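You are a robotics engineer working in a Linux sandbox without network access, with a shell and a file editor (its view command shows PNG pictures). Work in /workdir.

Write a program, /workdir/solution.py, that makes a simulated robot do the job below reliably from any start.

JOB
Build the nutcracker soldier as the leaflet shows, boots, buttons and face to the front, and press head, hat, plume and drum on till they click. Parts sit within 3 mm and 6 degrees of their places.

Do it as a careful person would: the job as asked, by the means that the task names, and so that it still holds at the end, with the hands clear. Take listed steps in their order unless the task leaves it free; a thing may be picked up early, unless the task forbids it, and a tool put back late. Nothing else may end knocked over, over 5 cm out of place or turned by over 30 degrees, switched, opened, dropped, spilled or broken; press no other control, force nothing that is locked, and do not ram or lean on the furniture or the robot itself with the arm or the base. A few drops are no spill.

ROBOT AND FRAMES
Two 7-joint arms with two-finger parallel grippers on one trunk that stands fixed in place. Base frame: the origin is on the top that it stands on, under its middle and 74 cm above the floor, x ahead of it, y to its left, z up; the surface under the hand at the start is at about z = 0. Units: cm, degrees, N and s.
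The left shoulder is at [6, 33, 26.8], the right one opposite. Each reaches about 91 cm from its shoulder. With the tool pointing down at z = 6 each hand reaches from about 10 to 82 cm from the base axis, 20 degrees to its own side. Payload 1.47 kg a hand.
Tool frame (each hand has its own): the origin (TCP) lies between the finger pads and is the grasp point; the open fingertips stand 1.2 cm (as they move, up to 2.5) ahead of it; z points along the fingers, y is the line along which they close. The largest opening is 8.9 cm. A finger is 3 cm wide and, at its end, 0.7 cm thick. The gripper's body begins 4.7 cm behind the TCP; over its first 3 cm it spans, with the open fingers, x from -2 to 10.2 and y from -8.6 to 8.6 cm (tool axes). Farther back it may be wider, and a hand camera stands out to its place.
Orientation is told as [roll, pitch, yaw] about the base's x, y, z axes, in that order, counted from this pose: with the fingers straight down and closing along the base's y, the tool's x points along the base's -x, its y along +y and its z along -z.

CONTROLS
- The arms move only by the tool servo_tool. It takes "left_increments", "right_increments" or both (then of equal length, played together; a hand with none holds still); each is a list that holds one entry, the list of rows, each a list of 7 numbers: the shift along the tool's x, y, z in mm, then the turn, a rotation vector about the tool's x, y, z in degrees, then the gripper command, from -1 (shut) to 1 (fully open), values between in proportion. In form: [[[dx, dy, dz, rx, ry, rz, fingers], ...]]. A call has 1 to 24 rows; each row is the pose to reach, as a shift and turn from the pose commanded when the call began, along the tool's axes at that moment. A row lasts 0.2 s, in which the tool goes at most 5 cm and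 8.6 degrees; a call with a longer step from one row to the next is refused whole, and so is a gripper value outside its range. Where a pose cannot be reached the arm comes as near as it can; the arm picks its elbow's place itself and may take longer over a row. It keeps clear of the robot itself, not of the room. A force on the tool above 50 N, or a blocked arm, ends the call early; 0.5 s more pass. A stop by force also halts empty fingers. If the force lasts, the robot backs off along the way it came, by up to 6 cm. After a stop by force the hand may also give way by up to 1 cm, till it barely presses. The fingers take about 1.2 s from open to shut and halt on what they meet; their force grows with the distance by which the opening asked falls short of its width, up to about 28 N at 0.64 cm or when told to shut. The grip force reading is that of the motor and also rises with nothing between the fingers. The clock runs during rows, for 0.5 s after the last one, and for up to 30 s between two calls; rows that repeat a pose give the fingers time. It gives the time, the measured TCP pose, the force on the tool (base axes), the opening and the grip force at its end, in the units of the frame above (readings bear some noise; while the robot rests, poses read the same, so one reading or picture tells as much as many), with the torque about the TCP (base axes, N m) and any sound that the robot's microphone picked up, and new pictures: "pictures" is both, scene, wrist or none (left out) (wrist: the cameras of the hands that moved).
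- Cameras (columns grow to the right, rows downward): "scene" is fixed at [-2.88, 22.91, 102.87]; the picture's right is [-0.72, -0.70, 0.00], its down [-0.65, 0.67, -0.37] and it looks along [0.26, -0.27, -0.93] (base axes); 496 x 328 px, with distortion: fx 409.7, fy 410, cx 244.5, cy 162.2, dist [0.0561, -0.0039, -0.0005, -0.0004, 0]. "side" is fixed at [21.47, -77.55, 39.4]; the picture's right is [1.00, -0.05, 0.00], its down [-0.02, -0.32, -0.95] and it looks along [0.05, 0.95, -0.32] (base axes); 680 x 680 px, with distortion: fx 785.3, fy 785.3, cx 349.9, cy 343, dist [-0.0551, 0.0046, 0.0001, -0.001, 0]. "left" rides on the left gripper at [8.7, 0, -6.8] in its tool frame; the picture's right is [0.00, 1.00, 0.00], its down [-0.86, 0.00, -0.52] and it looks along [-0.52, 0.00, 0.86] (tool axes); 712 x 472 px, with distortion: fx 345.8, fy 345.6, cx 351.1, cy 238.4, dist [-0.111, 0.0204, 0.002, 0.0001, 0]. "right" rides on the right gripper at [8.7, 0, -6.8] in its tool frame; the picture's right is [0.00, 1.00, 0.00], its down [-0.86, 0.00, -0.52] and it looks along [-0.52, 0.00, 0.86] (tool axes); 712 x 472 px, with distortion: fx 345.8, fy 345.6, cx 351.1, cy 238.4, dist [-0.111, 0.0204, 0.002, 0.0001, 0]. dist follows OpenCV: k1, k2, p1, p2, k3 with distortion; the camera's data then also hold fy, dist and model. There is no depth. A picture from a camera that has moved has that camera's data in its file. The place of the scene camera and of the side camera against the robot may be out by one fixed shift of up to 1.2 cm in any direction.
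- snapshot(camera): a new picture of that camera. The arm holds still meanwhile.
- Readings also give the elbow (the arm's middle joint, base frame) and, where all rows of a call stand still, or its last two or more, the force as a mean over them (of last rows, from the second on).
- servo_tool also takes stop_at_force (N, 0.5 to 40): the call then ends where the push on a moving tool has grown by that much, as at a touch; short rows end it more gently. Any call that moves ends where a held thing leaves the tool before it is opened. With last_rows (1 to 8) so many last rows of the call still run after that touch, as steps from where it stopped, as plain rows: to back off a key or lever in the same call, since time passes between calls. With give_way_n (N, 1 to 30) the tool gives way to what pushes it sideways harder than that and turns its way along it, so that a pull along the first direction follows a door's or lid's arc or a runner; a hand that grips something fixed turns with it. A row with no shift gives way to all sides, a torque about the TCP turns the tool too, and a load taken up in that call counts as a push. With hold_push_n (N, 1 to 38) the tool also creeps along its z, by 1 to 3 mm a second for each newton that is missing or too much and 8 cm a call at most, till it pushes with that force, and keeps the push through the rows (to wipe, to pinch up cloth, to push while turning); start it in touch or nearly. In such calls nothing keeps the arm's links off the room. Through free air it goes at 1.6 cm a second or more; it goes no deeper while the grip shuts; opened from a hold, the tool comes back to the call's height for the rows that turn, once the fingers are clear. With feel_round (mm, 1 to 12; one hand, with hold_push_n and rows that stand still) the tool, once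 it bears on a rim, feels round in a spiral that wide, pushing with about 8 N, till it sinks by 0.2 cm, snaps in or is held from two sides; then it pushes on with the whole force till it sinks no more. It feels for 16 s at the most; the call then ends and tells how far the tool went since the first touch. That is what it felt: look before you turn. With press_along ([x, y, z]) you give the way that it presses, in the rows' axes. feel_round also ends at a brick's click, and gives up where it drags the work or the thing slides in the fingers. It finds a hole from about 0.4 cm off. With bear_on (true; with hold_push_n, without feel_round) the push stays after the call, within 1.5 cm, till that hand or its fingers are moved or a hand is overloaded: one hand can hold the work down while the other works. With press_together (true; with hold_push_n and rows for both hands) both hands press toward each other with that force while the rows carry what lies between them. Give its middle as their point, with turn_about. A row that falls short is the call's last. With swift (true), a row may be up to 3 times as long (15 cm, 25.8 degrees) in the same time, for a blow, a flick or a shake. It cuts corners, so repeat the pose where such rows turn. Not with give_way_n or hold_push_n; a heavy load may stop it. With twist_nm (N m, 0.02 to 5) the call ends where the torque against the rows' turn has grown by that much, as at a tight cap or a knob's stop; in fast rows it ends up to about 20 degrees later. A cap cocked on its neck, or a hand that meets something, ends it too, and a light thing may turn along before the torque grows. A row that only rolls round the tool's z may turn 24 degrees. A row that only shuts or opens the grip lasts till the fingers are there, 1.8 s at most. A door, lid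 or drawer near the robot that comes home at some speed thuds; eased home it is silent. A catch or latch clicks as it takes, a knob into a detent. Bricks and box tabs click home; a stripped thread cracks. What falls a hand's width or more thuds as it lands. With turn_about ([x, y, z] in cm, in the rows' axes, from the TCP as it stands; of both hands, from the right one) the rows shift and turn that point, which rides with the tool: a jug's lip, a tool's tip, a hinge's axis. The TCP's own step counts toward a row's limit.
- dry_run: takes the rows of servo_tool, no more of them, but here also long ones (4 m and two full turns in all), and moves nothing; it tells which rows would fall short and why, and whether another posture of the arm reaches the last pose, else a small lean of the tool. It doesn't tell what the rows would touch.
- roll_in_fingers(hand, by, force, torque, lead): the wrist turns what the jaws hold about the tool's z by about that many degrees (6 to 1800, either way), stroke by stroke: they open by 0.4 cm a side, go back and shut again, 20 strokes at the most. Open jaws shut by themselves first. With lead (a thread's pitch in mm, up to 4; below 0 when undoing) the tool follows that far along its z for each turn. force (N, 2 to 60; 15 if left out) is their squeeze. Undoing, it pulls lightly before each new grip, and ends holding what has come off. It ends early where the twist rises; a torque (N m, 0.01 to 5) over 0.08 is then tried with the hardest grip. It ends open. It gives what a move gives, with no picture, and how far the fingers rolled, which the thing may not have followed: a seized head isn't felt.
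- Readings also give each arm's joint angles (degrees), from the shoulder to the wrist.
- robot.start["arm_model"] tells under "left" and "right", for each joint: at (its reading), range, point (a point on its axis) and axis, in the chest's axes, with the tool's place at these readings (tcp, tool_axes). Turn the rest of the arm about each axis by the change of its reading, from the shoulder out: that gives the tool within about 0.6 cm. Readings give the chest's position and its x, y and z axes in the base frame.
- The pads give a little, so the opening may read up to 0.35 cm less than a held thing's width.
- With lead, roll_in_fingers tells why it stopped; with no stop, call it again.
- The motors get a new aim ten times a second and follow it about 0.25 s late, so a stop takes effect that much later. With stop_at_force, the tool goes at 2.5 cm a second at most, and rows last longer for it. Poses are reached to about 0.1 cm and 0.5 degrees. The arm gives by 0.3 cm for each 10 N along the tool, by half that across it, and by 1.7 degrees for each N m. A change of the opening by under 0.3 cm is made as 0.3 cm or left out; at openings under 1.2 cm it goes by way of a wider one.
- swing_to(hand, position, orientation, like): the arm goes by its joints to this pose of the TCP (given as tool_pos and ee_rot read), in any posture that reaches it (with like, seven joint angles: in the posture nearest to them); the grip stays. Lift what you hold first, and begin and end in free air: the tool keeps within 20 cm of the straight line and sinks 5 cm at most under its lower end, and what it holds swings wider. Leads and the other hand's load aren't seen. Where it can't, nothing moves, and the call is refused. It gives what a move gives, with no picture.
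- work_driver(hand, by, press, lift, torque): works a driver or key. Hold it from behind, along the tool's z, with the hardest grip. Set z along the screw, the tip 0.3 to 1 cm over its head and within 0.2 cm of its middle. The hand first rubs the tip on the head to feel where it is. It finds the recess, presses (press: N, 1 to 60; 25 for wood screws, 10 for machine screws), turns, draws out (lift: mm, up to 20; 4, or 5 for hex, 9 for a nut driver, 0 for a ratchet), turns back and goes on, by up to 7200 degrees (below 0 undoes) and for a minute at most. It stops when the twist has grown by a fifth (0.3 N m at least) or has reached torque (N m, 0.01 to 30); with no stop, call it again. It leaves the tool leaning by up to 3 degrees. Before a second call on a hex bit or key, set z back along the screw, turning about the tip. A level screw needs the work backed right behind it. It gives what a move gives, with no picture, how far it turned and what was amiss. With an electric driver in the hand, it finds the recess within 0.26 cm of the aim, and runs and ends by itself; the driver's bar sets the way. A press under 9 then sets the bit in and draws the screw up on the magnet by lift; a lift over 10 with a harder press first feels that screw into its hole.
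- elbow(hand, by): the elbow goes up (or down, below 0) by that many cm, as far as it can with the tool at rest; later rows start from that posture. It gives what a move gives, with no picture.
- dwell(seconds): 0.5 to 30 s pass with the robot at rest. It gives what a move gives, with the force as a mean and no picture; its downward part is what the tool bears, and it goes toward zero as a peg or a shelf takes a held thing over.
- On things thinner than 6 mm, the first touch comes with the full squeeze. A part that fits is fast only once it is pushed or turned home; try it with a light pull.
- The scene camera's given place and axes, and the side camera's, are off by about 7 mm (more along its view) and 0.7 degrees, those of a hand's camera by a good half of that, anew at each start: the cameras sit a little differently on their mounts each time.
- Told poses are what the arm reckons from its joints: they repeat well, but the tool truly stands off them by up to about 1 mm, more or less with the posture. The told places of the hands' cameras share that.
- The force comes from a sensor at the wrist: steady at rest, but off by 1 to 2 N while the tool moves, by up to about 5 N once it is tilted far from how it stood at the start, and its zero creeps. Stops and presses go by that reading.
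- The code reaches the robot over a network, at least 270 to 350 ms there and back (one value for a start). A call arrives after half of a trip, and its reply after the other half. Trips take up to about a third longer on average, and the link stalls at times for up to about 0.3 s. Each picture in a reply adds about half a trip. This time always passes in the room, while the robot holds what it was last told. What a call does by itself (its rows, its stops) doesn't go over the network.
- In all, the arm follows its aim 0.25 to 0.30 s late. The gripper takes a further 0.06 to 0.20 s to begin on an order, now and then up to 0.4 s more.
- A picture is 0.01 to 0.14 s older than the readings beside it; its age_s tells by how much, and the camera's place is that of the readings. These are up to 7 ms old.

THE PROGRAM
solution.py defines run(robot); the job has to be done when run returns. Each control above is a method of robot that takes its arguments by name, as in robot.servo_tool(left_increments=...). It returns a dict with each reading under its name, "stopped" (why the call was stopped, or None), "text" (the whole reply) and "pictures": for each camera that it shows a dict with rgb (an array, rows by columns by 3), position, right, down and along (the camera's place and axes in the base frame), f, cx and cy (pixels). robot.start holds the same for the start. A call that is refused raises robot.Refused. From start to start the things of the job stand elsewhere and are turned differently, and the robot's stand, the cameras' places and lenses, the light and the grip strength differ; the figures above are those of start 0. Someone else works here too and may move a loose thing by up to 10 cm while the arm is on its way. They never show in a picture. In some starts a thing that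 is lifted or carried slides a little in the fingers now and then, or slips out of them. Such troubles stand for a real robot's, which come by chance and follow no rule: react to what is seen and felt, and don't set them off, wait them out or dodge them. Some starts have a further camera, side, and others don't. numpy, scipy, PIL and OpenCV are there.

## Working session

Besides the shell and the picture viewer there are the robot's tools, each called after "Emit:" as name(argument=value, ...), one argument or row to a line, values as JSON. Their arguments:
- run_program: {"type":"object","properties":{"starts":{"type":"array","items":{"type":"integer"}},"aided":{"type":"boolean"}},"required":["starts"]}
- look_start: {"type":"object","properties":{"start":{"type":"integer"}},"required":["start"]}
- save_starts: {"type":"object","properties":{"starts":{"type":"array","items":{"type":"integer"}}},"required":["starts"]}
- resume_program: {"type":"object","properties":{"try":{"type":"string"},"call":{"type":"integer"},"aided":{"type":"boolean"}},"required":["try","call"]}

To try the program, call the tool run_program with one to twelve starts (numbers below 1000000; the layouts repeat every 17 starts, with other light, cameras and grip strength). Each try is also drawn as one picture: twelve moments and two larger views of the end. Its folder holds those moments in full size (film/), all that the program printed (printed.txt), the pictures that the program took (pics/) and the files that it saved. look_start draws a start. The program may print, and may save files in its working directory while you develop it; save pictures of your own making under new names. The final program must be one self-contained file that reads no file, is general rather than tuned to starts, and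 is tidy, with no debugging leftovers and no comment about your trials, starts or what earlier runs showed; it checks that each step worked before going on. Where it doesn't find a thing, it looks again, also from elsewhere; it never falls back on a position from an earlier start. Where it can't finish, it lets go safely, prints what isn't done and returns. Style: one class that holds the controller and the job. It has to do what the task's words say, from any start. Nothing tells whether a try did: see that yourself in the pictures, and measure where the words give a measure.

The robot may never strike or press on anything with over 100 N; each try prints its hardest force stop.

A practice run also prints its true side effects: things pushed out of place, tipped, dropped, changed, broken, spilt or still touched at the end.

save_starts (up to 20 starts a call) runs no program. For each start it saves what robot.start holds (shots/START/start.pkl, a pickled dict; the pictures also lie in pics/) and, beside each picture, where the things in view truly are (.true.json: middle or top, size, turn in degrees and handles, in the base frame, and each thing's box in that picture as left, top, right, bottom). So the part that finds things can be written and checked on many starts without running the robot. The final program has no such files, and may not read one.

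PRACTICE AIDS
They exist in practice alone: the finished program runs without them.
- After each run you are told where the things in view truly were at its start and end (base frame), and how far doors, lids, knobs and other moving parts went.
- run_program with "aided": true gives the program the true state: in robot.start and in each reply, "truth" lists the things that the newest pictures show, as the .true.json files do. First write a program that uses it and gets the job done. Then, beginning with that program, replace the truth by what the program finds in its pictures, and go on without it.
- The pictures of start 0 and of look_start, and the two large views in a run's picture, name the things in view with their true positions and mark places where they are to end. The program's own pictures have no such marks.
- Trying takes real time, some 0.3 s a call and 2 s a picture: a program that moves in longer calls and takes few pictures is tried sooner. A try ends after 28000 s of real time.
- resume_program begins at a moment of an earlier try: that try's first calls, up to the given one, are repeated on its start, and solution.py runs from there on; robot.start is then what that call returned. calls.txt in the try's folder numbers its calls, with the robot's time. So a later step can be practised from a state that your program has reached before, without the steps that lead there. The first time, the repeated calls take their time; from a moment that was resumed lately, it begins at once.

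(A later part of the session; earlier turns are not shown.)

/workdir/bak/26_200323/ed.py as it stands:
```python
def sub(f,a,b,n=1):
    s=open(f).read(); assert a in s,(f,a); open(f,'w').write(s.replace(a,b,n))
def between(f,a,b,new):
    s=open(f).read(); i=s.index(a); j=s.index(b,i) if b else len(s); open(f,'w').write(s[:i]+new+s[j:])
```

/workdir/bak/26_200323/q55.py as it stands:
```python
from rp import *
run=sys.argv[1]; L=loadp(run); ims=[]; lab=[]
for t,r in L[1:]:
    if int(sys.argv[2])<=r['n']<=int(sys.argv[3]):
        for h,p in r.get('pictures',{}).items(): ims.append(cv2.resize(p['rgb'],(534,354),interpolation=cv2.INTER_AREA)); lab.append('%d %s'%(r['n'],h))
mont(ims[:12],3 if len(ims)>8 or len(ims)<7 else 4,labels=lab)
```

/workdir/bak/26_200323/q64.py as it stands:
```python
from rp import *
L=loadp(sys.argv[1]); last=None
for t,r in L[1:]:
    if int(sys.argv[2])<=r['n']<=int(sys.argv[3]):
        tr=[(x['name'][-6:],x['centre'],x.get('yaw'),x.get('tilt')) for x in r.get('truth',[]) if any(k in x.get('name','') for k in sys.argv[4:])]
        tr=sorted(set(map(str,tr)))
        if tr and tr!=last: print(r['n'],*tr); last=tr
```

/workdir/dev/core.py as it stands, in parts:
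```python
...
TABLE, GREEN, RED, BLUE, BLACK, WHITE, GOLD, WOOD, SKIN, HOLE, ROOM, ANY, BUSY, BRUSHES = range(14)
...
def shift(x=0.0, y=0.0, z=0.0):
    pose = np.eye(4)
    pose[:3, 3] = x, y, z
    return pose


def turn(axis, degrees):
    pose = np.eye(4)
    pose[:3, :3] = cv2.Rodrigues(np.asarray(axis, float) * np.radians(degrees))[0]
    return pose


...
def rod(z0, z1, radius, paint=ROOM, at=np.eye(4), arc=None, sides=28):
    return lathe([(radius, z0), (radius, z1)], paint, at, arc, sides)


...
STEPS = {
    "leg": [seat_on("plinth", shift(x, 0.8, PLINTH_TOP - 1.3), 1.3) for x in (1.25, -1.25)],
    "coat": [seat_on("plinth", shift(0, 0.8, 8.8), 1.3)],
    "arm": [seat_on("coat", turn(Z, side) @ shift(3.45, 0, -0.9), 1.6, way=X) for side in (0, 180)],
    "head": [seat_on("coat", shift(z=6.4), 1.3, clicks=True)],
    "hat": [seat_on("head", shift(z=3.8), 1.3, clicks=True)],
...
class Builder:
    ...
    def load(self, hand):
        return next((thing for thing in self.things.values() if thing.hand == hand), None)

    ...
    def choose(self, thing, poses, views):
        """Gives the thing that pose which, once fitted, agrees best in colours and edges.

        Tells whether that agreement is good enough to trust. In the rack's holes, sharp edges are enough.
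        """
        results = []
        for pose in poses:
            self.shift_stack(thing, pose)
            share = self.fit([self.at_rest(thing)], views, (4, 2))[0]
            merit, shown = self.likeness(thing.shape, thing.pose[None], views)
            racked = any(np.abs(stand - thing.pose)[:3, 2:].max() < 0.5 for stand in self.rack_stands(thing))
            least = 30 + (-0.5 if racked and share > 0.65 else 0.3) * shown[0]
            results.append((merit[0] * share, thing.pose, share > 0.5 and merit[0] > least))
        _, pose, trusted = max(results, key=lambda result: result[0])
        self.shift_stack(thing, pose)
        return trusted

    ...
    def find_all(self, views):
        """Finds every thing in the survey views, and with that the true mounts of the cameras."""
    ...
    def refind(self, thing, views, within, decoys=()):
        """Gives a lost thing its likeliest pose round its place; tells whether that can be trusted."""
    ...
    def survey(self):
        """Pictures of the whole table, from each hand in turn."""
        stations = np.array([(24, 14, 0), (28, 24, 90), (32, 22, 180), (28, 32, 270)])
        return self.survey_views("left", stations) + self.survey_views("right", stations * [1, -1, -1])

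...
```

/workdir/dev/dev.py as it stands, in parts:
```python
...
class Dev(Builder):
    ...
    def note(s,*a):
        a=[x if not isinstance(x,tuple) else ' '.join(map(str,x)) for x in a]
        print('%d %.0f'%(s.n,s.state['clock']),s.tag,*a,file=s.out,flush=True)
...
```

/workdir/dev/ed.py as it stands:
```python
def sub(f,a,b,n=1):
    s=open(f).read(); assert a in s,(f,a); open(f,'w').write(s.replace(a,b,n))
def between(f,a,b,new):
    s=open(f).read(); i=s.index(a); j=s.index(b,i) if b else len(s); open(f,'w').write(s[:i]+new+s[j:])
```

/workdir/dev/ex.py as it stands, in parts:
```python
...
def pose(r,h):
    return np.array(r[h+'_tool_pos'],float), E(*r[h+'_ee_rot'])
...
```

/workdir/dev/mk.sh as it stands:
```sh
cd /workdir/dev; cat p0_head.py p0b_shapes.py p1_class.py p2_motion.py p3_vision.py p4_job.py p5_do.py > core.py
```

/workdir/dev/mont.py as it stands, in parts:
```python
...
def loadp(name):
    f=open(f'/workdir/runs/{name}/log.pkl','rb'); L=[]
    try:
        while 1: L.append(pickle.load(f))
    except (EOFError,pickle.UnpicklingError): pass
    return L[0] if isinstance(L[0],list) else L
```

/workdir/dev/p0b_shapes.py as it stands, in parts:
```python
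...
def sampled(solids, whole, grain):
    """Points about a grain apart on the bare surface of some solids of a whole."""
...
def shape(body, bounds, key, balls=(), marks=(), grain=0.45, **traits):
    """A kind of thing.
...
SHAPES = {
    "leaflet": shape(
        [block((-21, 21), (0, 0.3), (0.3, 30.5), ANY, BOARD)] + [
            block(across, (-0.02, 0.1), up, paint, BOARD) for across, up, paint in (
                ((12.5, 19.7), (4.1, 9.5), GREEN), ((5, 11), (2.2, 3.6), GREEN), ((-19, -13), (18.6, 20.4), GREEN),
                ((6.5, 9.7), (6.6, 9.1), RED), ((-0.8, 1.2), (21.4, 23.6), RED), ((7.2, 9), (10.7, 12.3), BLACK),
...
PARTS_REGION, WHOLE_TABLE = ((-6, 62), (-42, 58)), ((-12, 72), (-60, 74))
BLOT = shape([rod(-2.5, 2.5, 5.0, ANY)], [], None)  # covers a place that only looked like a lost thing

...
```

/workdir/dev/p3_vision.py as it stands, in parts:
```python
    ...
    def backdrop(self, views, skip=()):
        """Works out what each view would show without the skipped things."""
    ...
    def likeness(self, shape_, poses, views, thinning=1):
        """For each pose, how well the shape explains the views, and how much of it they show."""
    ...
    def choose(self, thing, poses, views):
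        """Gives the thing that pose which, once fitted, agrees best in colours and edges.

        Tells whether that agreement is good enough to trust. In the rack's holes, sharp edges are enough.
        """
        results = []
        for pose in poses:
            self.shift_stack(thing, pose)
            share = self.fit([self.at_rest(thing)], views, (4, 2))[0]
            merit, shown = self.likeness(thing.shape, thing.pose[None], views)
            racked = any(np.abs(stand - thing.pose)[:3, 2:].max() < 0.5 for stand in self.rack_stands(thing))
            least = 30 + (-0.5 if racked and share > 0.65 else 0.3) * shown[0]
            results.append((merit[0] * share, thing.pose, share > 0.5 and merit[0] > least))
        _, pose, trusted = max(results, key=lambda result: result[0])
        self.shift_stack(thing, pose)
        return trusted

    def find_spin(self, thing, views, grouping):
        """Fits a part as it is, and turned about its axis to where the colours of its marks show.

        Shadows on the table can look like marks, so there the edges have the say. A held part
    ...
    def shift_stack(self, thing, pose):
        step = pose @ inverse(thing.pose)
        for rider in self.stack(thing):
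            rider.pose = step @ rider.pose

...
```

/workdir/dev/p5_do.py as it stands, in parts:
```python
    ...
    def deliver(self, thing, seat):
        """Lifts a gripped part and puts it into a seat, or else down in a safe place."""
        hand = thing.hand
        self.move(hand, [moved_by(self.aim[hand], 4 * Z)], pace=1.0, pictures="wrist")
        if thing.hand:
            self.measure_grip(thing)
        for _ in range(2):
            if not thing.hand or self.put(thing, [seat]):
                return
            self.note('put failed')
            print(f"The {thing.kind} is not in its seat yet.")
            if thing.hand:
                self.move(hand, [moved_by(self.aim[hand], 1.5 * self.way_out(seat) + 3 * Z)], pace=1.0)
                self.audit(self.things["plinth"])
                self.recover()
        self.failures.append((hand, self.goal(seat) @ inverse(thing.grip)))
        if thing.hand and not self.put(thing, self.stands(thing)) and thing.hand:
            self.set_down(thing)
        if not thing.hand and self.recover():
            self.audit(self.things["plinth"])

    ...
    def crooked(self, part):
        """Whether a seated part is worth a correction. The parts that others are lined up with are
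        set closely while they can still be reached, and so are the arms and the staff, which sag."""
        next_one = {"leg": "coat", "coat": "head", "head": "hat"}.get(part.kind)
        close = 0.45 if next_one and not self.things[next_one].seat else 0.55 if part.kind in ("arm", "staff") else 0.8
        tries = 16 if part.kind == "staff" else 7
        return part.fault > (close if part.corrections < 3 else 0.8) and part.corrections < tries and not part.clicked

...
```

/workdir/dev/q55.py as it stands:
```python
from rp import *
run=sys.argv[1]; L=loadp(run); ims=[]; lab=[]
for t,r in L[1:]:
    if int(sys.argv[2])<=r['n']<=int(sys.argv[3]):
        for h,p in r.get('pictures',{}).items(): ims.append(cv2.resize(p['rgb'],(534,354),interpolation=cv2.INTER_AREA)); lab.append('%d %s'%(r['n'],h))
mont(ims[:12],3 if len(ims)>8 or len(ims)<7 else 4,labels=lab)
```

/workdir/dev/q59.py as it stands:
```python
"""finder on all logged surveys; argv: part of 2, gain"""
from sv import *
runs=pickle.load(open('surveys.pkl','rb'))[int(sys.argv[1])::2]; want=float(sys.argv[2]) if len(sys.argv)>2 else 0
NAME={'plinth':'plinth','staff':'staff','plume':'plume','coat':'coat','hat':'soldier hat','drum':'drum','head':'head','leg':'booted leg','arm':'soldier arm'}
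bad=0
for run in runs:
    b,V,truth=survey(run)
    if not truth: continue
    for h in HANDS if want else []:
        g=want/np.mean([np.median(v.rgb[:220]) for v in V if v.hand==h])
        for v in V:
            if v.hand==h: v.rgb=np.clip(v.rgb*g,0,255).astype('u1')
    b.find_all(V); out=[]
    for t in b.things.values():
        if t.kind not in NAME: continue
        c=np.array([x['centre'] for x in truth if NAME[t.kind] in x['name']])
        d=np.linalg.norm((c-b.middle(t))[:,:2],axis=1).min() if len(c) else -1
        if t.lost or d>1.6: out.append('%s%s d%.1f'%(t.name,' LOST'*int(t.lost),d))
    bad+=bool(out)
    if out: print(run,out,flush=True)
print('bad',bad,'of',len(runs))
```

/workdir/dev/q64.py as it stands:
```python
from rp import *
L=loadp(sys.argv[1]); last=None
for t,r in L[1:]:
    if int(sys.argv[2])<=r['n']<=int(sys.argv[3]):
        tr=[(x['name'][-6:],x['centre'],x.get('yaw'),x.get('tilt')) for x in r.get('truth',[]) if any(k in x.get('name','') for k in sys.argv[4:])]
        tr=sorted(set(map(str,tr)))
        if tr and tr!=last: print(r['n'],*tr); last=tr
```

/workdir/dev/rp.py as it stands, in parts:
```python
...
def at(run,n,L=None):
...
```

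```bash
cd /workdir/dev; grep -n '"drum": shape' -A8 p0b_shapes.py; grep -n '"hat": shape' -A8 p0b_shapes.py; grep -n "def end_for_end" -A12 p0b_shapes.py; python q64.py 036_start1022 620 760 drum | cut -c1-100 | awk 'NR%4==1' | head -20; python q55.py 036_start1022 730 735
```

```text
158:    "drum": shape(
159-        [rod(0, 2.4, 1.8, BLUE), rod(0.01, 0.35, 1.84, GOLD), rod(2.4, 2.75, 1.84, GOLD),
160-         rod(2.4, 2.77, 1.77, WHITE)],
161-        [bound(0, 2.8, 1.82)], ([BLUE, WHITE], 2.2), drum_balls(0, 2.8, 1.82),
162-        grain=0.4, tilts=(88, 92), turns_freely=True, width=3.65, shaft=(0.1, 2.7), holds=(1.7, 2.1, 2.5)),
163-    "plume": shape(
164-        [peg(1.2, 0, 0.3, 0.08), rod(1.2, 1.46, 0.7, GOLD, sides=16),
165-         lathe([(0.69, 1.46), (0.71, 2.45), (0.56, 3.2), (0.08, 3.86)], WHITE, sides=16)],
166-        [bound(0, 1.2, 0.3), bound(1.2, 3.86, 0.7)], ([WHITE], 2.5), column(0.35, 1.0, 0.3) + column(1.9, 3.1, 0.7),
153:    "hat": shape(
154-        [lathe([(2.29, 0)] + rounded(2.28, 3.8, 0.18), BLACK), rod(0.01, 0.73, 2.31, GOLD),
155-         rod(3.1, 3.45, 2.31, GOLD), bore(0, 0, 3.8, 0.38)],
156-        [bound(0, 3.8, 2.3)], ([BLACK], 2.0), drum_balls(0, 3.8, 2.3),
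157-        tilts=(88, 92), turns_freely=True, width=4.6, shaft=(0.2, 3.6), holds=(1.9, 2.4, 2.9)),
158-    "drum": shape(
159-        [rod(0, 2.4, 1.8, BLUE), rod(0.01, 0.35, 1.84, GOLD), rod(2.4, 2.75, 1.84, GOLD),
160-         rod(2.4, 2.77, 1.77, WHITE)],
161-        [bound(0, 2.8, 1.82)], ([BLUE, WHITE], 2.2), drum_balls(0, 2.8, 1.82),
470:def end_for_end(shape_, rests):
471-    """The rests in which a part takes the same room, with its ends exchanged."""
472-    to_middle = (shape_.points[:, 2].mean() - shape_.key[1]) * resting(shape_, rests)[:, :2, 2]
473-    return np.column_stack([rests[:, :2] + 2 * to_middle, rests[:, 2] + 180, 180 - rests[:, 3], rests[:, 4]])
474-
475-
620 ('y drum', [47.5, -25.7, 1.4], -129.0, 0)
653 ('y drum', [46.7, -19.1, 5.8], 122.0, 90)
657 ('y drum', [24.1, 5.1, 5.0], -3.0, 177)
661 ('y drum', [24.1, 5.1, 5.0], -2.0, 177)
665 ('y drum', [24.0, 4.9, 4.9], -2.0, 177)
670 ('y drum', [24.4, 5.1, 5.0], -2.0, 177)
674 ('y drum', [24.3, 4.6, 4.9], -2.0, 177)
679 ('y drum', [24.1, 4.8, 5.0], -1.0, 177)
683 ('y drum', [24.1, 4.8, 9.4], -1.0, 177)
687 ('y drum', [24.7, 7.4, 24.6], -71.0, 169)
691 ('y drum', [24.4, 4.7, 4.8], 8.0, 179)
697 ('y drum', [24.5, 4.6, 4.8], 8.0, 180)
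701 ('y drum', [24.2, 4.5, 4.8], 8.0, 179)
705 ('y drum', [24.7, 4.6, 4.8], 8.0, 179)
709 ('y drum', [24.7, 4.1, 4.8], 8.0, 179)
713 ('y drum', [24.3, 4.5, 4.7], 9.0, 179)
718 ('y drum', [24.4, 4.5, 9.3], 8.0, 179)
722 ('y drum', [24.6, 6.9, 24.3], -68.0, 162)
726 ('y drum', [26.0, -20.1, 1.4], 158.0, 179)
749 ('y drum', [25.9, -20.1, 31.5], 158.0, 180)
```

View /workdir/view/a.png

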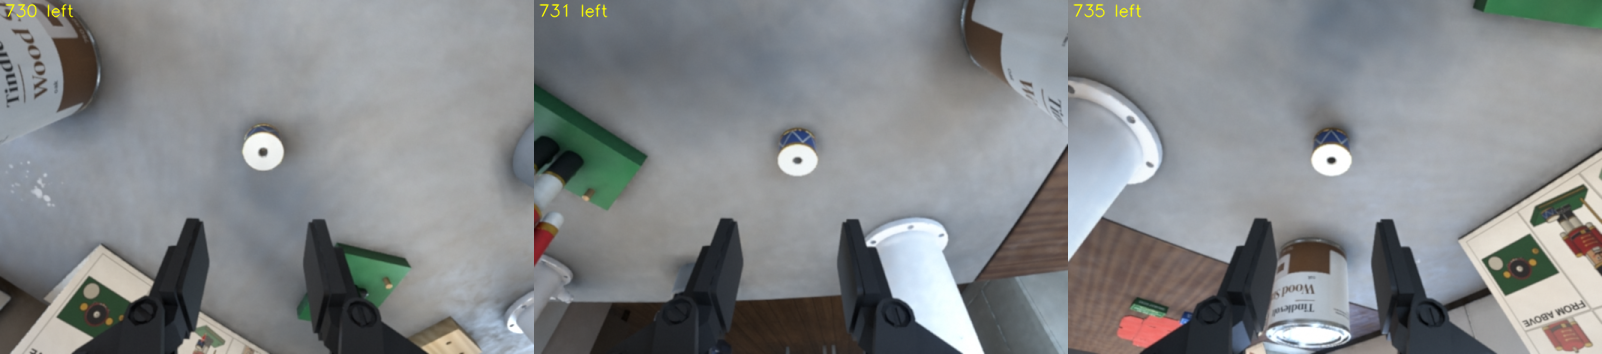

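```bash
cd /workdir/dev; grep -n "^def bore" -A8 p0*.py; grep -n "^def shape" -A42 p0b_shapes.py; grep -n "^def distinct" -A14 p0b_shapes.py; grep -n '"drum"' p*.py | cut -c1-170; grep -l "drum refind drum" ../runs/0[23]*/notes.txt | wc -l; grep -n "^def at" -A22 rp.py
```

```text
p0b_shapes.py:14:def bore(x, y, z, radius):
p0b_shapes.py-15-    return rod(z - 0.1, z + 0.003, radius, HOLE, shift(x, y), sides=16)
p0b_shapes.py-16-
p0b_shapes.py-17-
p0b_shapes.py-18-def dot(radius, degrees, z, size, paint):
p0b_shapes.py-19-    """A round mark on a cylinder, so many degrees from its front."""
p0b_shapes.py-20-    ring = np.arange(12) * np.pi / 6
p0b_shapes.py-21-    angles = np.radians(degrees) + size * np.cos(ring) / radius
p0b_shapes.py-22-    return solid(np.column_stack([radius * np.sin(angles), -radius * np.cos(angles),
59:def shape(body, bounds, key, balls=(), marks=(), grain=0.45, **traits):
60-    """A kind of thing.
61-
62-    body: how it looks. marks: what on the body shows which way it is turned. bounds: the room it
63-    takes. key: a paint and the height on its axis where that paint stands out. balls: (x, y, z,
64-    radius) that cover it while it is carried.
65-    """
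66-    solids = [*body, *marks]
67-    corners = np.vstack([one.points for one in solids])
68-    traits = {"turns_freely": False, "tilts": None, "width": 0.0, "front": (Z, 180), "joint": 1.0,
69-              "play": (0.04, 0.04, 0.3, 1.0, 1.0, 10.0), **traits}
70-    return Record(solids=solids, body=body, marks=marks and sampled(marks, solids, 0.12), bounds=bounds, key=key,
71-                  balls=np.array(balls), corners=corners[ConvexHull(corners).vertices], height=corners[:, 2].max(),
72-                  **vars(sampled(solids, solids, grain)), **traits)
73-
74-
75-def column(z0, z1, radius):
76-    count = 1 + int(np.ceil((z1 - z0) / radius))
77-    return [(0, 0, z, 1.1 * radius) for z in np.linspace(z0, z1, count)]
78-
79-
80-def drum_balls(z0, z1, radius):
81-    return [((radius - 0.7) * np.cos(angle), (radius - 0.7) * np.sin(angle), z, 0.85)
82-            for angle in np.arange(12) * np.pi / 6 for z in np.linspace(z0 + 0.7, z1 - 0.7, 3)]
83-
84-
85-PLINTH_TOP, RACK_TOP = 1.8, 2.4
86-ARM_PEG = shift(z=6.0) @ turn(Y, -90)
87-BOARD = shift(0, -9.65, 0) @ turn(X, -30)
88-
89-# tilts: the range in which a thing may lie. width and shaft: the diameter and the stretch of
90-# the axis where it can be gripped. holds: the heights at which the pads are tried. front: where
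91-# the marks face that show its turn, and up to what angle from there they are easily seen. joint
92-# and play: the height of its joint, and how far it can be off there along and about its axes.
93-SHAPES = {
94-    "leaflet": shape(
95-        [block((-21, 21), (0, 0.3), (0.3, 30.5), ANY, BOARD)] + [
96-            block(across, (-0.02, 0.1), up, paint, BOARD) for across, up, paint in (
97-                ((12.5, 19.7), (4.1, 9.5), GREEN), ((5, 11), (2.2, 3.6), GREEN), ((-19, -13), (18.6, 20.4), GREEN),
98-                ((6.5, 9.7), (6.6, 9.1), RED), ((-0.8, 1.2), (21.4, 23.6), RED), ((7.2, 9), (10.7, 12.3), BLACK),
99-                ((-17.4, -15.1), (6.2, 8.4), BLACK), ((-14.7, -12.6), (11.8, 14), BLACK))],
100-        [block((-21.5, 21.5), (-0.3, 3), (0, 31), at=BOARD), block((-21, 21), (0, 12), (0, 16))],
101-        ([GREEN], 0.0), grain=0.7),
441:def distinct(shape_, poses, merit, count):
442-    """The indices of the best poses that differ clearly from each other."""
443-    marks = transform(poses, [(0, 0, 0), (0, 0, shape_.height), (0, 0 if shape_.turns_freely else -2, 0)])
444-    chosen, merit = [], np.array(merit, float)
445-    while len(chosen) < count and np.isfinite(merit).any():
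446-        chosen.append(merit.argmax())
447-        merit[np.linalg.norm(marks - marks[chosen[-1]], axis=2).max(1) < 1.2] = -np.inf
448-    return np.array(chosen)
449-
450-
451-def floor_under(points, slabs):
452-    """The height of the top that lies under each point: the table's or a slab's."""
453-    floor = np.zeros(points.shape[:-1])
454-    for slab in slabs:
455-        size = slab.shape.bounds[0].points.max(0)
p0b_shapes.py:158:    "drum": shape(
p0b_shapes.py:175:THINGS = ("plinth", "rack", "leaflet", "tin", "staff", "plume", "coat", "hat", "drum", "head",
p0b_shapes.py:180:PRESS_AT = {"head": (3.8, 1.4), "hat": (3.8, 0.0), "plume": (3.6, 0.5), "drum": (2.77, 0.0)}
p0b_shapes.py:199:    "drum": [seat_on("plinth", shift(4.3, -2.8, PLINTH_TOP), 1.3, clicks=True)],
p0b_shapes.py:219:ASKEW = {"head": TIPPED, "hat": TIPPED, "drum": TIPPED,
10
5:def at(run,n,L=None):
6-    L=L or loadp(run); b=Builder(Record(start=pickle.load(open(f'/workdir/runs/{run}/start.pkl','rb'))))
7-    r=[r for t,r in L[1:] if r['n']==n][0]; last=[r for t,r in L[1:] if r['n']<=n and 'left_tool_pos' in r][-1]
8-    b.state={**last,'pictures':r.get('pictures',{})}; b.mount=dict(r['mount'])
9-    cps=sorted(int(f.split('cp')[-1][:-4]) for f in glob.glob(f'/workdir/runs/{run}/cp*.pkl')); cp=[c for c in cps if c<n]
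10-    if cp:
11-        for k,t in pickle.load(open(f'/workdir/runs/{run}/cp{cp[-1]}.pkl','rb'))[0].items():
12-            if t['seat'] is not None: b.things[k].seat=ALLSEATS[t['seat']]
13-    for k,(p,h) in r['belief'].items():
14-        t=b.things[k]; t.pose=p; t.hand=h
15-        if h: t.grip=inverse(b.tool(h))@p
16-    V=[b.view_from(h,p) for h,p in b.state['pictures'].items()]
17-    return b,(V[0] if V else None),r
18-def crop(b,v,im,point,half=70,scale=3):
19-    s=transform(inverse(b.camera(v)),point); c=to_pixels(v,s[:2]/s[2]); M=np.array([[scale,0,scale*(half-c[0])],[0,scale,scale*(half-c[1])]])
20-    return cv2.warpAffine(im,M,(2*half*scale,)*2,flags=cv2.INTER_CUBIC),M
21-def shot(b,v,point,names=None,half=70,scale=3,gamma=.7):
22-    im,M=crop(b,v,(255*(v.rgb/255)**gamma).astype('u1'),point,half,scale); sc=scene(b)+v.robot
23-    for t in b.things.values():
24-        if t.pose is None or names is not None and t.name not in names: continue
25-        e=model_edges(placed(t.shape.solids,t.pose),sc,v,b.camera(v))
26-        for p in to_pixels(v,e.spots)@M[:,:2].T+M[:,2]: cv2.circle(im,(int(p[0]*16),int(p[1]*16)),16,(0,255,255),-1,cv2.LINE_AA,4)
27-    return im
```

```bash
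cd /workdir/dev; export OMP_NUM_THREADS=1 OPENBLAS_NUM_THREADS=1; grep -n "^def sampled" -A22 p0b_shapes.py; sed -n 175,186p p0b_shapes.py; cat > x3.py <<'E'
from ed import *
sub('p0b_shapes.py','''        [rod(0, 2.4, 1.8, BLUE), rod(0.01, 0.35, 1.84, GOLD), rod(2.4, 2.75, 1.84, GOLD),
         rod(2.4, 2.77, 1.77, WHITE)],
''','''        [rod(0, 0.37, 1.77, WHITE), rod(0.02, 0.35, 1.84, GOLD), rod(0.1, 2.4, 1.8, BLUE),
         rod(2.4, 2.75, 1.84, GOLD), rod(2.4, 2.77, 1.77, WHITE)],
''')
sub('p0b_shapes.py','''BLOT = shape(''','''# Dark discs on the drum's underside: its hole and, to compare with, its whole skin.
DRUM_DISCS = [sampled([disc], [disc, *SHAPES["drum"].solids], 0.12)
              for disc in (rod(-0.01, 0.1, 0.3, BLACK), rod(-0.01, 0.1, 1.4, BLACK))]
BLOT = shape(''')
sub('p3_vision.py','''        self.shift_stack(thing, pose)
        return trusted
''','''        self.shift_stack(thing, pose)
        if thing.kind == "drum":
            self.find_hole(thing, views)
        return trusted

    def find_hole(self, drum, views):
        """Tells the drum's two ends apart by the hole in its underside."""
        poses = np.array([drum.pose, drum.pose @ shift(z=drum.shape.height) @ turn(X, 180)])
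        self.backdrop(views)
        (hole, area), (skin, skin_area) = (self.likeness(disc, poses, views) for disc in DRUM_DISCS)
        self.note('hole', hole / (area + 1), area, skin / (skin_area + 1))
        drum.pose = poses[np.argmax(hole - area * (skin / (skin_area + 1) + 1.5))]
''')
E
PYTHONPATH=. python x3.py; sh mk.sh; grep "drum closely drum\|drum refind drum" ../runs/0[23]*/notes.txt | cut -c8-120
```

```text
44:def sampled(solids, whole, grain):
45-    """Points about a grain apart on the bare surface of some solids of a whole."""
46-    random = np.random.default_rng(0)
47-    surface = []
48-    for one in solids:
49-        areas = np.linalg.norm(np.cross(*(one.triangles[:, 1:] - one.triangles[:, :1]).swapaxes(0, 1)), axis=1) / 2
50-        face = np.searchsorted(np.cumsum(areas), np.arange(grain ** 2 / 2, areas.sum(), grain ** 2))
51-        points = np.einsum("ni,nij->nj", random.dirichlet([1, 1, 1], len(face)), one.triangles[face])
52-        bare = (distance_to(whole, points + 0.03 * one.normals[face]) > 0.028) & (one.paint != ANY)
53-        surface.append(np.column_stack([points, one.normals[face], np.full(len(face), one.paint)])[bare])
54-    surface = np.vstack(surface)
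55-    return Record(grain=grain, points=surface[:, :3], normals=surface[:, 3:6], paints=surface[:, 6].astype(int),
56-                  exposed=exposed(whole, surface[:, :3] + 0.08 * surface[:, 3:6]))
57-
58-
59-def shape(body, bounds, key, balls=(), marks=(), grain=0.45, **traits):
60-    """A kind of thing.
61-
62-    body: how it looks. marks: what on the body shows which way it is turned. bounds: the room it
63-    takes. key: a paint and the height on its axis where that paint stands out. balls: (x, y, z,
64-    radius) that cover it while it is carried.
65-    """
66-    solids = [*body, *marks]
THINGS = ("plinth", "rack", "leaflet", "tin", "staff", "plume", "coat", "hat", "drum", "head",
          "one leg", "other leg", "one arm", "other arm", "glass")
REGIONS = {"leaflet": ((42, 74), (-14, 26)), "tin": ((18, 54), (-54, -26)), "glass": ((18, 56), (42, 74))}
RACK_HOLES = {"leg": (-7, RACK_TOP - 1.3), "arm": (0, 0.5), "staff": (7, 0.5), "plume": (7, RACK_TOP - 1.2)}
# Where fingertips press on a part that clicks: the height on it and their opening.
PRESS_AT = {"head": (3.8, 1.4), "hat": (3.8, 0.0), "plume": (3.6, 0.5), "drum": (2.77, 0.0)}
PARTS_REGION, WHOLE_TABLE = ((-6, 62), (-42, 58)), ((-12, 72), (-60, 74))
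BLOT = shape([rod(-2.5, 2.5, 5.0, ANY)], [], None)  # covers a place that only looked like a lost thing


def seat_on(base, offset, depth, way=Z, clicks=False, any_spin=False):
    """Where a part goes: its pose on a base, how deep its joint is and the way out of it."""
/021_start14/notes.txt:567 1907 drum refind drum True [ 51.12 -18.83   1.38] 0
/021_start14/notes.txt:573 1931 drum closely drum True 3 [ 51.1  -18.85   1.38] 0
/021_start14/notes.txt:598 1998 drum refind drum True [40.37 32.49  1.85] 90
/021_start14/notes.txt:601 2012 drum closely drum True 3 [40.34 32.48  1.84] 89
/024_start1000/notes.txt:648 2085 drum refind drum True [ 46.09 -14.18   1.38] 0
/024_start1000/notes.txt:662 2126 drum refind drum True [49.72 -8.68  1.84] 90
/024_start1000/notes.txt:667 2147 drum closely drum True 3 [49.71 -8.69  1.84] 90
/024_start1003/notes.txt:704 2442 drum refind drum True [ 42.95 -21.93   1.39] 0
/024_start1003/notes.txt:708 2459 drum closely drum True 3 [ 42.93 -21.94   1.39] 0
/026_start1005/notes.txt:749 2438 drum refind drum True [ 32.57 -14.39   1.38] 0
/026_start1005/notes.txt:755 2460 drum closely drum True 3 [ 32.58 -14.41   1.38] 0
/026_start106/notes.txt:362 1131 drum refind drum True [ 31.75 -29.03   1.38] 0
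/026_start106/notes.txt:367 1154 drum closely drum True 3 [ 31.75 -29.04   1.38] 0
/026_start106/notes.txt:378 1186 drum refind drum True [ 41.04 -26.05   1.39] 0
/026_start106/notes.txt:387 1214 drum closely drum True 3 [ 41.06 -26.08   1.38] 0
/030_start110/notes.txt:325 984 drum refind drum True [ 38.1  -23.46   1.38] 0
/030_start110/notes.txt:334 1013 drum closely drum True 3 [ 38.11 -23.43   1.39] 0
/032_start1015/notes.txt:515 1907 drum refind drum True [ 42.03 -10.87   1.73] 90
/032_start1015/notes.txt:520 1927 drum closely drum True 3 [ 41.98 -10.83   1.74] 90
/036_start1016/notes.txt:522 1576 drum refind drum True [21.59  1.55  1.38] 0
/036_start1016/notes.txt:527 1594 drum closely drum True 3 [21.59  1.52  1.38] 0
/036_start1017/notes.txt:469 1518 drum refind drum True [ 41.62 -12.35   1.82] 90
/036_start1017/notes.txt:474 1539 drum closely drum True 3 [ 41.64 -12.33   1.85] 90
/036_start1022/notes.txt:638 2126 drum refind drum True [ 46.64 -19.11   1.83] 90
/036_start1022/notes.txt:644 2147 drum closely drum True 3 [ 46.65 -19.11   1.84] 90
/036_start1022/notes.txt:735 2406 drum refind drum True [ 25.98 -19.97   1.38] 0
/036_start1022/notes.txt:825 2658 drum refind drum True [ 26.01 -19.9    1.38] 0
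/036_start1022/notes.txt:964 2982 drum refind drum True [ 26.14 -19.86   1.38] 0
/036_start1022/notes.txt:1067 3264 drum refind drum True [ 28.32 -17.72   1.38] 0
/036_start1022/notes.txt:1133 3441 drum refind drum True [15.98 14.04  1.38] 0
/036_start1022/notes.txt:1245 3713 drum refind drum True [ 30.06 -16.98   1.38] 0
/036_start1022/notes.txt:1354 4020 drum refind drum True [16.01 11.84  1.38] 0
/036_start1022/notes.txt:1435 4240 drum refind drum True [ 27.91 -17.95   1.38] 0
/036_start1022/notes.txt:1521 4482 drum refind drum True [ 28.01 -17.95   1.38] 0
/036_start1022/notes.txt:1562 4601 drum refind drum True [15.96 10.    1.38] 0
/036_start1022/notes.txt:1635 4811 drum refind drum True [ 27.91 -17.92   1.38] 0
/036_start1022/notes.txt:1673 4913 drum refind drum True [ 28.44 -17.72   1.38] 0
/036_start1022/notes.txt:1758 5155 drum refind drum True [18.26  0.41  1.38] 0
/036_start1022/notes.txt:1764 5176 drum closely drum True 3 [18.23  0.43  1.39] 0
```

```bash
cd /workdir/dev; export OMP_NUM_THREADS=1 OPENBLAS_NUM_THREADS=1; cat > q67.py <<'E'
from rp import *
import time
ev=[('021_start14',573),('021_start14',601),('024_start1000',667),('024_start1003',708),('026_start106',367),('030_start110',334),('032_start1015',520),('036_start1016',527),('036_start1017',474),('036_start1022',644),('036_start1022',735),('036_start1022',825),('036_start1022',1133),('036_start1022',1764)]
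last=None;ims=[]
for run,n in ev[int(sys.argv[1])::2]:
    try:
        if run!=last: L=loadp(run); last=run
        b,_,r=at(run,n+1,L); V=[]
        for t,q in L[1:]:
            if n-7<=q['n']<=n and q.get('pictures'):
                _,v,_=at(run,q['n'],L); V.append(v); tr=[x for x in q.get('truth',[]) if 'drum' in x['name']]
        V=V[-3:]; d=b.things['drum']; d.lost=True; d.seat=None; old=d.pose[:3,2].copy(); out=[]
        b.note=lambda *a: out.append(a)
        f=b.refind(d,V,4.); print(run,n,f,len(V),'dot old %.1f'%(old@d.pose[:3,2]),'z %.1f'%d.pose[2,2],tr and tr[0]['tilt'],[np.round(x,1).tolist() for x in out[-1][1:]],flush=True)
    except Exception as e: print(run,n,repr(e))
E
(python q67.py 0 > o1 2>&1 & python q67.py 1 > o2 2>&1; wait); cat o1 o2
```

```text
021_start14 573 True 3 dot old -1.0 z -1.0 180 [[0.0, 2.1], [0.0, 68.2], [0.0, -2.6]]
024_start1000 667 True 3 dot old 1.0 z -0.0 90 [[-1.1, -2.8], [7.8, 14.7], [-2.2, -2.9]]
026_start106 367 True 3 dot old -1.0 z -1.0 180 [[2.1, 0.0], [63.3, 0.0], [-2.7, 0.0]]
032_start1015 520 True 3 dot old 1.0 z -0.0 90 [[-2.8, 2.4], [17.1, 5.5], [-3.0, 1.6]]
036_start1017 474 True 3 dot old 1.0 z -0.0 90 [[-2.8, 0.5], [16.0, 13.7], [-2.7, -1.8]]
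036_start1022 735 True 3 dot old -1.0 z -1.0 180 [[1.0, 0.0], [46.8, 0.0], [-2.7, 0.0]]
036_start1022 1133 True 3 dot old -1.0 z -1.0 180 [[0.0, 1.9], [0.0, 43.3], [0.0, -2.7]]
021_start14 601 True 3 dot old -1.0 z -0.0 90 [[-2.2, -1.8], [12.1, 8.8], [-2.1, -2.9]]
024_start1003 708 True 3 dot old 1.0 z 1.0 0 [[0.0, -3.0], [0.0, 63.3], [0.0, -3.0]]
030_start110 334 True 3 dot old 1.0 z 1.0 0 [[0.0, -2.9], [0.0, 58.7], [0.0, -3.0]]
036_start1016 527 True 3 dot old 1.0 z 1.0 0 [[0.0, -2.9], [0.0, 51.6], [0.0, -3.0]]
036_start1022 644 True 3 dot old -1.0 z 0.0 90 [[-0.9, 1.1], [13.3, 14.1], [-1.0, -2.3]]
036_start1022 825 True 3 dot old -1.0 z -1.0 180 [[2.1, 0.0], [46.8, 0.0], [-2.7, 0.0]]
036_start1022 1764 True 3 dot old 1.0 z 1.0 0 [[0.0, -2.9], [0.0, 58.4], [0.0, -3.0]]
```

```bash
cd /workdir/runs; f(){ awk -v a=$2 -v b=$3 '$1>=a && $1<=b' 036_start$1/notes.txt | grep -v "base\|STOP touch\|firm 0.[89]\|firm 1" | cut -c1-125; }; grep -n "put failed\|INJECT" 036_start{1016,1018,1022,1023}/notes.txt | grep -v drum | cut -d: -f1,3 | cut -c10-70 | paste - - - | cut -c1-220
```

```text
1016/notes.txt:45 177 other leg INJECT other leg [32.   43.1 	1016/notes.txt:47 182 other leg put failed	1016/notes.txt:188 610 other arm INJECT other arm [43.72 37.4
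1016/notes.txt:192 623 other arm put failed	1016/notes.txt:267 836 head INJECT head [ 22.45 -17.35   6.17	1016/notes.txt:269 842 head put failed
1016/notes.txt:355 1130 head put failed	1016/notes.txt:358 1140 head put failed	1018/notes.txt:42 175 one leg INJECT one leg [15.02 44.3   5.
1018/notes.txt:46 187 one leg put failed	1018/notes.txt:137 487 other leg INJECT other leg [34.06 49.4	1018/notes.txt:139 494 other leg put failed
1018/notes.txt:220 765 one arm INJECT one arm [29.5  16.27  7	1018/notes.txt:222 773 one arm put failed	1018/notes.txt:383 1250 staff put failed
1018/notes.txt:473 1756 staff put failed	1018/notes.txt:480 1778 staff put failed	1022/notes.txt:45 170 other leg INJECT other leg [25.91 45.75
1022/notes.txt:50 183 other leg put failed	1022/notes.txt:141 598 other leg put failed	1022/notes.txt:150 625 other leg put failed
1022/notes.txt:307 1133 coat INJECT coat [ 23.98 -10.14   7.8	1022/notes.txt:311 1147 coat put failed	1022/notes.txt:350 1267 one arm INJECT one arm [31.26 18.37  
1022/notes.txt:352 1272 one arm put failed	1022/notes.txt:429 1536 one arm put failed	1022/notes.txt:516 1774 hat INJECT hat [34.8  -7.35  5.92] z 
1022/notes.txt:518 1780 hat put failed	1023/notes.txt:65 246 one leg INJECT one leg [28.35 27.91  8.	1023/notes.txt:67 252 one leg put failed
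1023/notes.txt:139 477 other leg INJECT other leg [45.74 28.8	1023/notes.txt:142 488 other leg put failed	1023/notes.txt:147 505 other leg put failed
1023/notes.txt:227 755 one arm INJECT one arm [49.08 44.75  7	1023/notes.txt:229 761 one arm put failed	1023/notes.txt:441 1456 plume INJECT plume [41.7  41.41  7.23
1023/notes.txt:443 1461 plume put failed		
```

```bash
cd /workdir/runs; f(){ echo == $1; awk -v a=$2 -v b=$3 '$1>=a && $1<=b' 036_start$1/notes.txt | grep -v "base\|STOP touch\|firm 0.[89]\|firm 1" | cut -c1-125; }; f 1016 335 364; f 1018 462 486; f 1022 128 155; f 1023 139 153
```

```text
== 1016
337 1074 head refind head True [32.34 21.64  2.16] 87
344 1095 head closely head True 3 [32.39 21.6   2.09] 90
344 1095 head still lost []
346 1105 head plan 1.6 left coat 3.3 [   1.28    0.87    3.09   31.1  -101.5    23.87]
351 1121 head inspect 0.01 0.1 []
355 1130 head grip [ -0.01   0.01   0.13   0.11   0.14 -62.39]
355 1130 head put failed
358 1140 head put failed
== 1018
464 1729 staff closely staff True 3 [ 21.04 -15.57   0.59] 88
464 1729 staff still lost []
464 1729 staff plan 1.6 left plinth 4.1 [ -0.     2.24  10.32  80.17  80.18 -61.52]
466 1736 staff inspect 0.01 0.1 []
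470 1745 staff grip [-0.   -0.08 -0.03 -0.18  0.04  0.12]
470 1745 staff firm 0.77 87 [ 0.   -0.01  0.   -0.03 -0.    0.  ]
472 1753 staff firm 0.65 55 [ 0.03  0.02 -0.    0.06 -0.05 -0.  ]
472 1753 staff line True [-0.35  1.16  4.14  0.02 -0.07 -0.62] [ 0.03  0.02 -0.    0.06 -0.05 -0.  ]
473 1756 staff put failed
479 1776 staff firm 0.65 53 [ 0.03  0.02  0.    0.05  0.03 -0.  ]
479 1776 staff line True [-0.4   1.2   4.15  0.13 -0.02 -0.25] [ 0.03  0.02  0.    0.05  0.03 -0.  ]
480 1778 staff put failed
484 1794 staff line True [-0.42 -0.76  4.68  0.01 -0.06 -2.32] [-0.    0.04 -0.    0.13  0.07 -0.02]
== 1022
129 534 other leg plan 0.7 left None 11.0 [ -2.15   0.81   4.63  21.51 118.49 -12.42]
133 575 other leg inspect 0.02 0.9 []
137 584 other leg grip [0. 0. 0. 0. 0. 0.]
137 584 other leg firm 0.16 -67 [ 0.   -0.   -0.02 -0.14 -0.01  0.02]
140 595 other leg firm 0.15 -67 [-0.    0.01  0.01  0.01  0.01  0.  ]
140 595 other leg line True [-3.06  0.4   0.05  0.21  0.23 -0.04] [-0.    0.01  0.01  0.01  0.01  0.  ]
141 598 other leg put failed
149 623 other leg firm 0.19 -64 [-0.    0.    0.02  0.09 -0.05  0.  ]
149 623 other leg line True [-3.03  0.36  0.04  0.06 -0.1  -0.08] [-0.    0.    0.02  0.09 -0.05  0.  ]
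150 625 other leg put failed
== 1023
139 477 other leg grip [ 0.08  0.04 -0.02  0.59 -0.57  2.68]
139 477 other leg INJECT other leg [45.74 28.87  5.63] z 13
141 486 other leg firm 0.15 -55 [ 0.01 -0.01  0.    0.01 -0.04 -0.01]
141 486 other leg line True [-0.1   0.04  4.1   0.   -0.01  0.02] [ 0.01 -0.01  0.    0.01 -0.04 -0.01]
142 488 other leg put failed
146 502 other leg firm 0.08 -60 [ 0.01  0.   -0.    0.02 -0.01 -0.01]
146 502 other leg line True [ 0.02  0.    4.01 -0.03  0.16  0.23] [ 0.01  0.   -0.    0.02 -0.01 -0.01]
147 505 other leg put failed
153 523 other leg firm 0.12 -56 [ 0.01 -0.   -0.   -0.    0.02 -0.01]
153 523 other leg line True [-0.05 -0.06  4.07 -0.14  0.04 -0.21] [ 0.01 -0.   -0.   -0.    0.02 -0.01]
```

```bash
cd /workdir/dev; export OMP_NUM_THREADS=1 OPENBLAS_NUM_THREADS=1; cat > x3.py <<'E'
from ed import *
sub('p5_do.py','''        next_one = {"leg": "coat", "coat": "head", "head": "hat"}.get(part.kind)
        close = 0.45 if next_one and not self.things[next_one].seat else 0.55 if part.kind in ("arm", "staff") else 0.8
        tries = 16 if part.kind == "staff" else 7
''','''        next_one, sags = {"leg": "coat", "coat": "head", "head": "hat"}.get(part.kind), part.kind in ("arm", "staff")
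        close = 0.45 if next_one and not self.things[next_one].seat else 0.55 if sags else 0.8
        tries = 16 if sags else 7
''')
sub('p5_do.py','''            self.note('put failed')
            print(f"The {thing.kind} is not in its seat yet.")
            if thing.hand:
''','''            self.note('put failed')
            if thing.hand:
                print(f"The {thing.kind} did not go in.")
''')
E
PYTHONPATH=. python x3.py; sh mk.sh; sed -i 's/if t.lost or d>1.6:/if t.lost or d>1.6 or t.kind=="drum" and t.pose[2,2]<.9:/' q59.py; (timeout 570 python q59.py 0 > o1 2>&1 & timeout 570 python q59.py 1 > o2 2>&1; wait); cat o1 o2; sed -n 290,362p p5_do.py
```

```text
bad 0 of 29
033_start125 ['other leg d46.2']
bad 1 of 29
        return zip(shifts[free], costs[free] - costs.min())

    def pushing_poses(self, floor):
        """The tool's poses (n, 4, 4) that have the shut fingertips just over the floor, and their leans."""
        choices = [(0, 0, roll) for roll in range(0, 360, 45)]
        choices += product(range(0, 360, 30), (25, 45, 65), range(0, 360, 90))
        tools = np.array([turn(Z, toward) @ turn(Y, lean) @ turn(Z, roll) @ TOOL_DOWN @ shift(z=0.3 - fingertip(0.0))
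                          for toward, lean, roll in choices])
        balls = hand_balls(0.0)
        lifts = 0.25 + (balls[:, 3] - transform(tools, balls[:, :3])[..., 2]).max(-1)
        tools[:, 2, 3] += floor + lifts
        return tools[lifts < 1.6], np.array(choices)[lifts < 1.6, 1]

    def shove(self, thing):
        """Pushes a part that cannot be gripped where it lies to a freer place, with shut fingertips."""
        corners = transform(thing.pose, thing.shape.corners)
        hands, leans = self.pushing_poses(corners[:, 2].min())
        middle, bounds, paths, costs = self.middle(thing), placed(thing.shape.bounds, thing.pose), [], []
        self.cramped.append(middle)
        for (push, cost), apart in product(self.pushes(thing), (1.3, 2.1)):
            way, across = unit(push), unit(np.cross(Z, push))
            extent = (corners - middle) @ across
            glancing = np.abs(np.sin(2 * np.radians(angle_between(way, thing.pose[:3, 2]))))
            for aside in np.linspace(extent.min(), extent.max(), 7):
                line = middle + aside * across + np.outer(np.arange(-14, 8, 0.2), way)
                tools = moved_by(hands, line[np.argmax(distance_to(bounds, line) < apart) - 1] * [1, 1, 0])
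                paths.append(np.stack([tools @ shift(z=-5.0), tools, moved_by(tools, push + (apart - 1) * way)], 1))
                costs.append(cost + 0.4 * abs(aside) + 4 * (aside / np.ptp(extent)) ** 2 + glancing + leans / 100)
        plan = paths and self.reach_for(thing, np.concatenate(paths), np.concatenate(costs), 0.0)
        if plan:
            start = self.tool(plan.hand)[:3, 3]
            self.move(plan.hand, plan.path[2:], pace=0.4, stop_at_force=6)
            pushed = self.tool(plan.hand)[:3, 3] - start
            self.note('SHOVE', thing.name, self.middle(thing), pushed)
            thing.pose = moved_by(thing.pose, pushed * [1, 1, 0])
            self.move(plan.hand, plan.path[1::-1], pace=1.0, stop_at_force=6)

    def press_with_fingertips(self, thing):
        """Presses a part home from above."""
        height, opening = PRESS_AT[thing.kind]
        tools = thing.pose @ shift(z=height) @ spins(Z, AZIMUTHS) @ TOOL_DOWN @ shift(z=-fingertip(opening))
        paths = np.stack([moved_by(tools, 4 * Z), moved_by(tools, 0.8 * Z), tools], 1)
        plan = self.reach_for(thing, paths, np.zeros(len(paths)), opening)
        if plan:
            hand, snaps = plan.hand, self.snaps
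            self.move(hand, plan.path[2:], pace=0.15, stop_at_force=3)
            thing.clicked = self.snaps > snaps or self.press(hand, plan.path[2], 30)
            self.shift_stack(thing, moved_by(thing.pose, -thing.clicked * self.short_of(thing, thing.seat) * Z))
            self.back_off(hand, 5.0)

    def nudge(self, arm):
        """Pushes an arm's shoulder home, or else its hand under the shoulder, with an edge of the shut fingertips.

        They meet a shoulder where it has sagged to and lead it onto the line of its hole, lest the peg jam.
        """
        goal, radius, away = self.goal(arm.seat), arm.shape.width / 2, self.deviation(arm, arm.seat)[0]
        spot, swung = goal @ shift(radius - 0.1, 0, arm.shape.joint), transform(inverse(goal) @ arm.pose, Z)[1]
        if away[0] < 0.5 * abs(swung):
            spot, away = goal @ turn(Z, np.copysign(90, swung)) @ shift(radius, 0, 1.0), abs(swung) * X
        self.note('nudge', '%.2f %.2f' % (self.short_of(arm, arm.seat), swung))
        choices = product(range(-90, 91, 15), range(45, 91, 15), range(0, 360, 90))
        tools = np.array([spot @ turn(X, lean) @ turn(Y, slant) @ shift((0.7 if roll % 180 else 1.5) * (slant < 90))
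                          @ turn(Z, roll) @ TOOL_DOWN @ shift(z=-fingertip(0.0)) for lean, slant, roll in choices])
        before = moved_by(tools, spot[:3, :3] @ (away + 0.6 * X))
        plan = self.reach_for(arm, np.stack([before @ shift(z=-4.0), before, tools], 1), np.zeros(len(tools)), 0.0)
        if plan:
            steps = np.array([away, 0.6 * away * X, (0, 0, 0)]) @ spot[:3, :3].T
            self.move(plan.hand, moved_by([plan.path[2]] * 3, steps), pace=0.1, stop_at_force=4)
            self.move(plan.hand, plan.path[1:2], pace=0.1)
            self.back_off(plan.hand, 4.0)

    def stand_up(self, staff):
        """Grips the staff as it leans in its hole, brings it upright and eases the fingers off it."""
```

```bash
cd /workdir/dev; export OMP_NUM_THREADS=1 OPENBLAS_NUM_THREADS=1; python sv.py 033_start125 "other leg" | cut -c1-200
```

```text
spots [[9.5, 22.5], [4.5, 11.0], [45.5, 57.5]]
spots [[9.0, 23.0], [3.5, 10.5], [18.0, -25.0]]
spots [[4.5, 11.0], [45.5, 57.5], [42.0, -10.0], [1.0, 52.5], [3.0, 51.0], [55.5, 13.5]]
spots [[3.5, 10.5], [18.0, -25.0], [56.5, 12.5], [1.0, 52.5], [2.5, 4.5]]
[53.93 11.91  3.45] tilt 58 merit0 124 merit 121 shown 65 share 0.56 [0, 0, 0, 121, 0, 0, 0, 0] [0, 0, 0, 65, 0, 0, 0, 0]
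[54.23 12.    2.91] tilt 58 merit0 120 merit 112 shown 82 share 0.63 [0, 0, 0, 112, 0, 0, 0, 0] [0, 0, 0, 82, 0, 0, 0, 0]
[54.33 11.87  2.01] tilt 73 merit0 119 merit 108 shown 77 share 0.45 [0, 0, 0, 108, 0, 0, 0, 0] [0, 0, 0, 77, 0, 0, 0, 0]
[54.18 12.41  2.85] tilt 75 merit0 107 merit 95 shown 110 share 0.70 [0, 0, 0, 95, 0, 0, 0, 0] [0, 0, 0, 110, 0, 0, 0, 0]
[]
[{'name': 'booted leg', 'centre': [3.0, 10.1, 1.1], 'size': [2.1, 3.2, 9.6], 'yaw': -59.0, 'tilt': 100, 'foot_top_z': [-1.3, 3.5]}, {'name': 'booted leg', 'centre': [9.1, 22.6, 4.8], 'size': [2.1, 3.2
```

```bash
cd /workdir/dev; export OMP_NUM_THREADS=1 OPENBLAS_NUM_THREADS=1; cat > x3.py <<'E'
from ed import *
sub('p3_vision.py','''        Tells whether that agreement is good enough to trust. In the rack's holes, sharp edges are enough.
''','''        Tells whether enough of it is seen, and agrees well enough, to trust that. In the rack's
        holes, sharp edges make up for weak colours.
''')
sub('p3_vision.py','''            results.append((merit[0] * share, thing.pose, share > 0.5 and merit[0] > least))
''','''            seen = shown[0] > 12 * thing.shape.width * thing.shape.height
            results.append((merit[0] * share, thing.pose, seen and share > 0.5 and merit[0] > least))
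''')
E
PYTHONPATH=. python x3.py; sh mk.sh; cat > q68.py <<'E'
from sv import *
runs=pickle.load(open('surveys.pkl','rb'))[int(sys.argv[1])::2]; o=[]
for run in runs:
    b,V,truth=survey(run); b.find_all(V)
    for t in b.things.values():
        if t.kind in STEPS:
            b.backdrop(V,[t.name]); m,s=b.likeness(t.shape,t.pose[None],V); o.append((round(s[0]/t.shape.width/t.shape.height,1),run,t.name,t.lost,round(m[0])))
o.sort(); print(*o[:7],sep='\n'); print('lost',[x for x in o if x[3]])
E
(timeout 570 python q68.py 0 > o1 2>&1 & timeout 570 python q68.py 1 > o2 2>&1; wait); cat o1 o2; python -c "
from core import *
print({k:(s.width,round(s.height,1)) for k,s in SHAPES.items()})"
```

```text
(np.float64(22.9), '031_start108', 'other leg', False, 524)
(np.float64(28.3), '019_start6', 'other leg', False, 706)
(np.float64(29.0), '031_start1006', 'other arm', False, 687)
(np.float64(29.5), '033_start122', 'other arm', False, 528)
(np.float64(33.7), '029_start0', 'other arm', False, 768)
(np.float64(37.8), '031_start1006', 'one arm', False, 847)
(np.float64(41.2), '033_start122', 'one arm', False, 1072)
lost []
(np.float64(3.7), '033_start125', 'other leg', True, 89)
(np.float64(30.2), '029_start3', 'other arm', False, 713)
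(np.float64(30.8), '031_start105', 'one arm', False, 717)
(np.float64(31.4), '026_start1009', 'other leg', False, 787)
(np.float64(32.0), '024_start1003', 'other arm', False, 722)
(np.float64(35.7), '029_start3', 'one arm', False, 810)
(np.float64(36.5), '031_start105', 'other arm', False, 796)
lost [(np.float64(3.7), '033_start125', 'other leg', True, 89)]
{'leaflet': (0.0, np.float64(26.4)), 'tin': (0.0, np.float64(11.8)), 'glass': (0.0, np.float64(23.0)), 'rack': (0.0, np.float64(2.4)), 'plinth': (0.0, np.float64(3.1)), 'leg': (2.1, np.float64(9.6)), 'coat': (5.2, np.float64(7.7)), 'arm': (1.65, np.float64(7.4)), 'head': (4.3, np.float64(5.1)), 'hat': (4.6, np.float64(3.8)), 'drum': (3.65, np.float64(2.8)), 'plume': (1.4, np.float64(3.9)), 'staff': (0.6, np.float64(15.6))}
```

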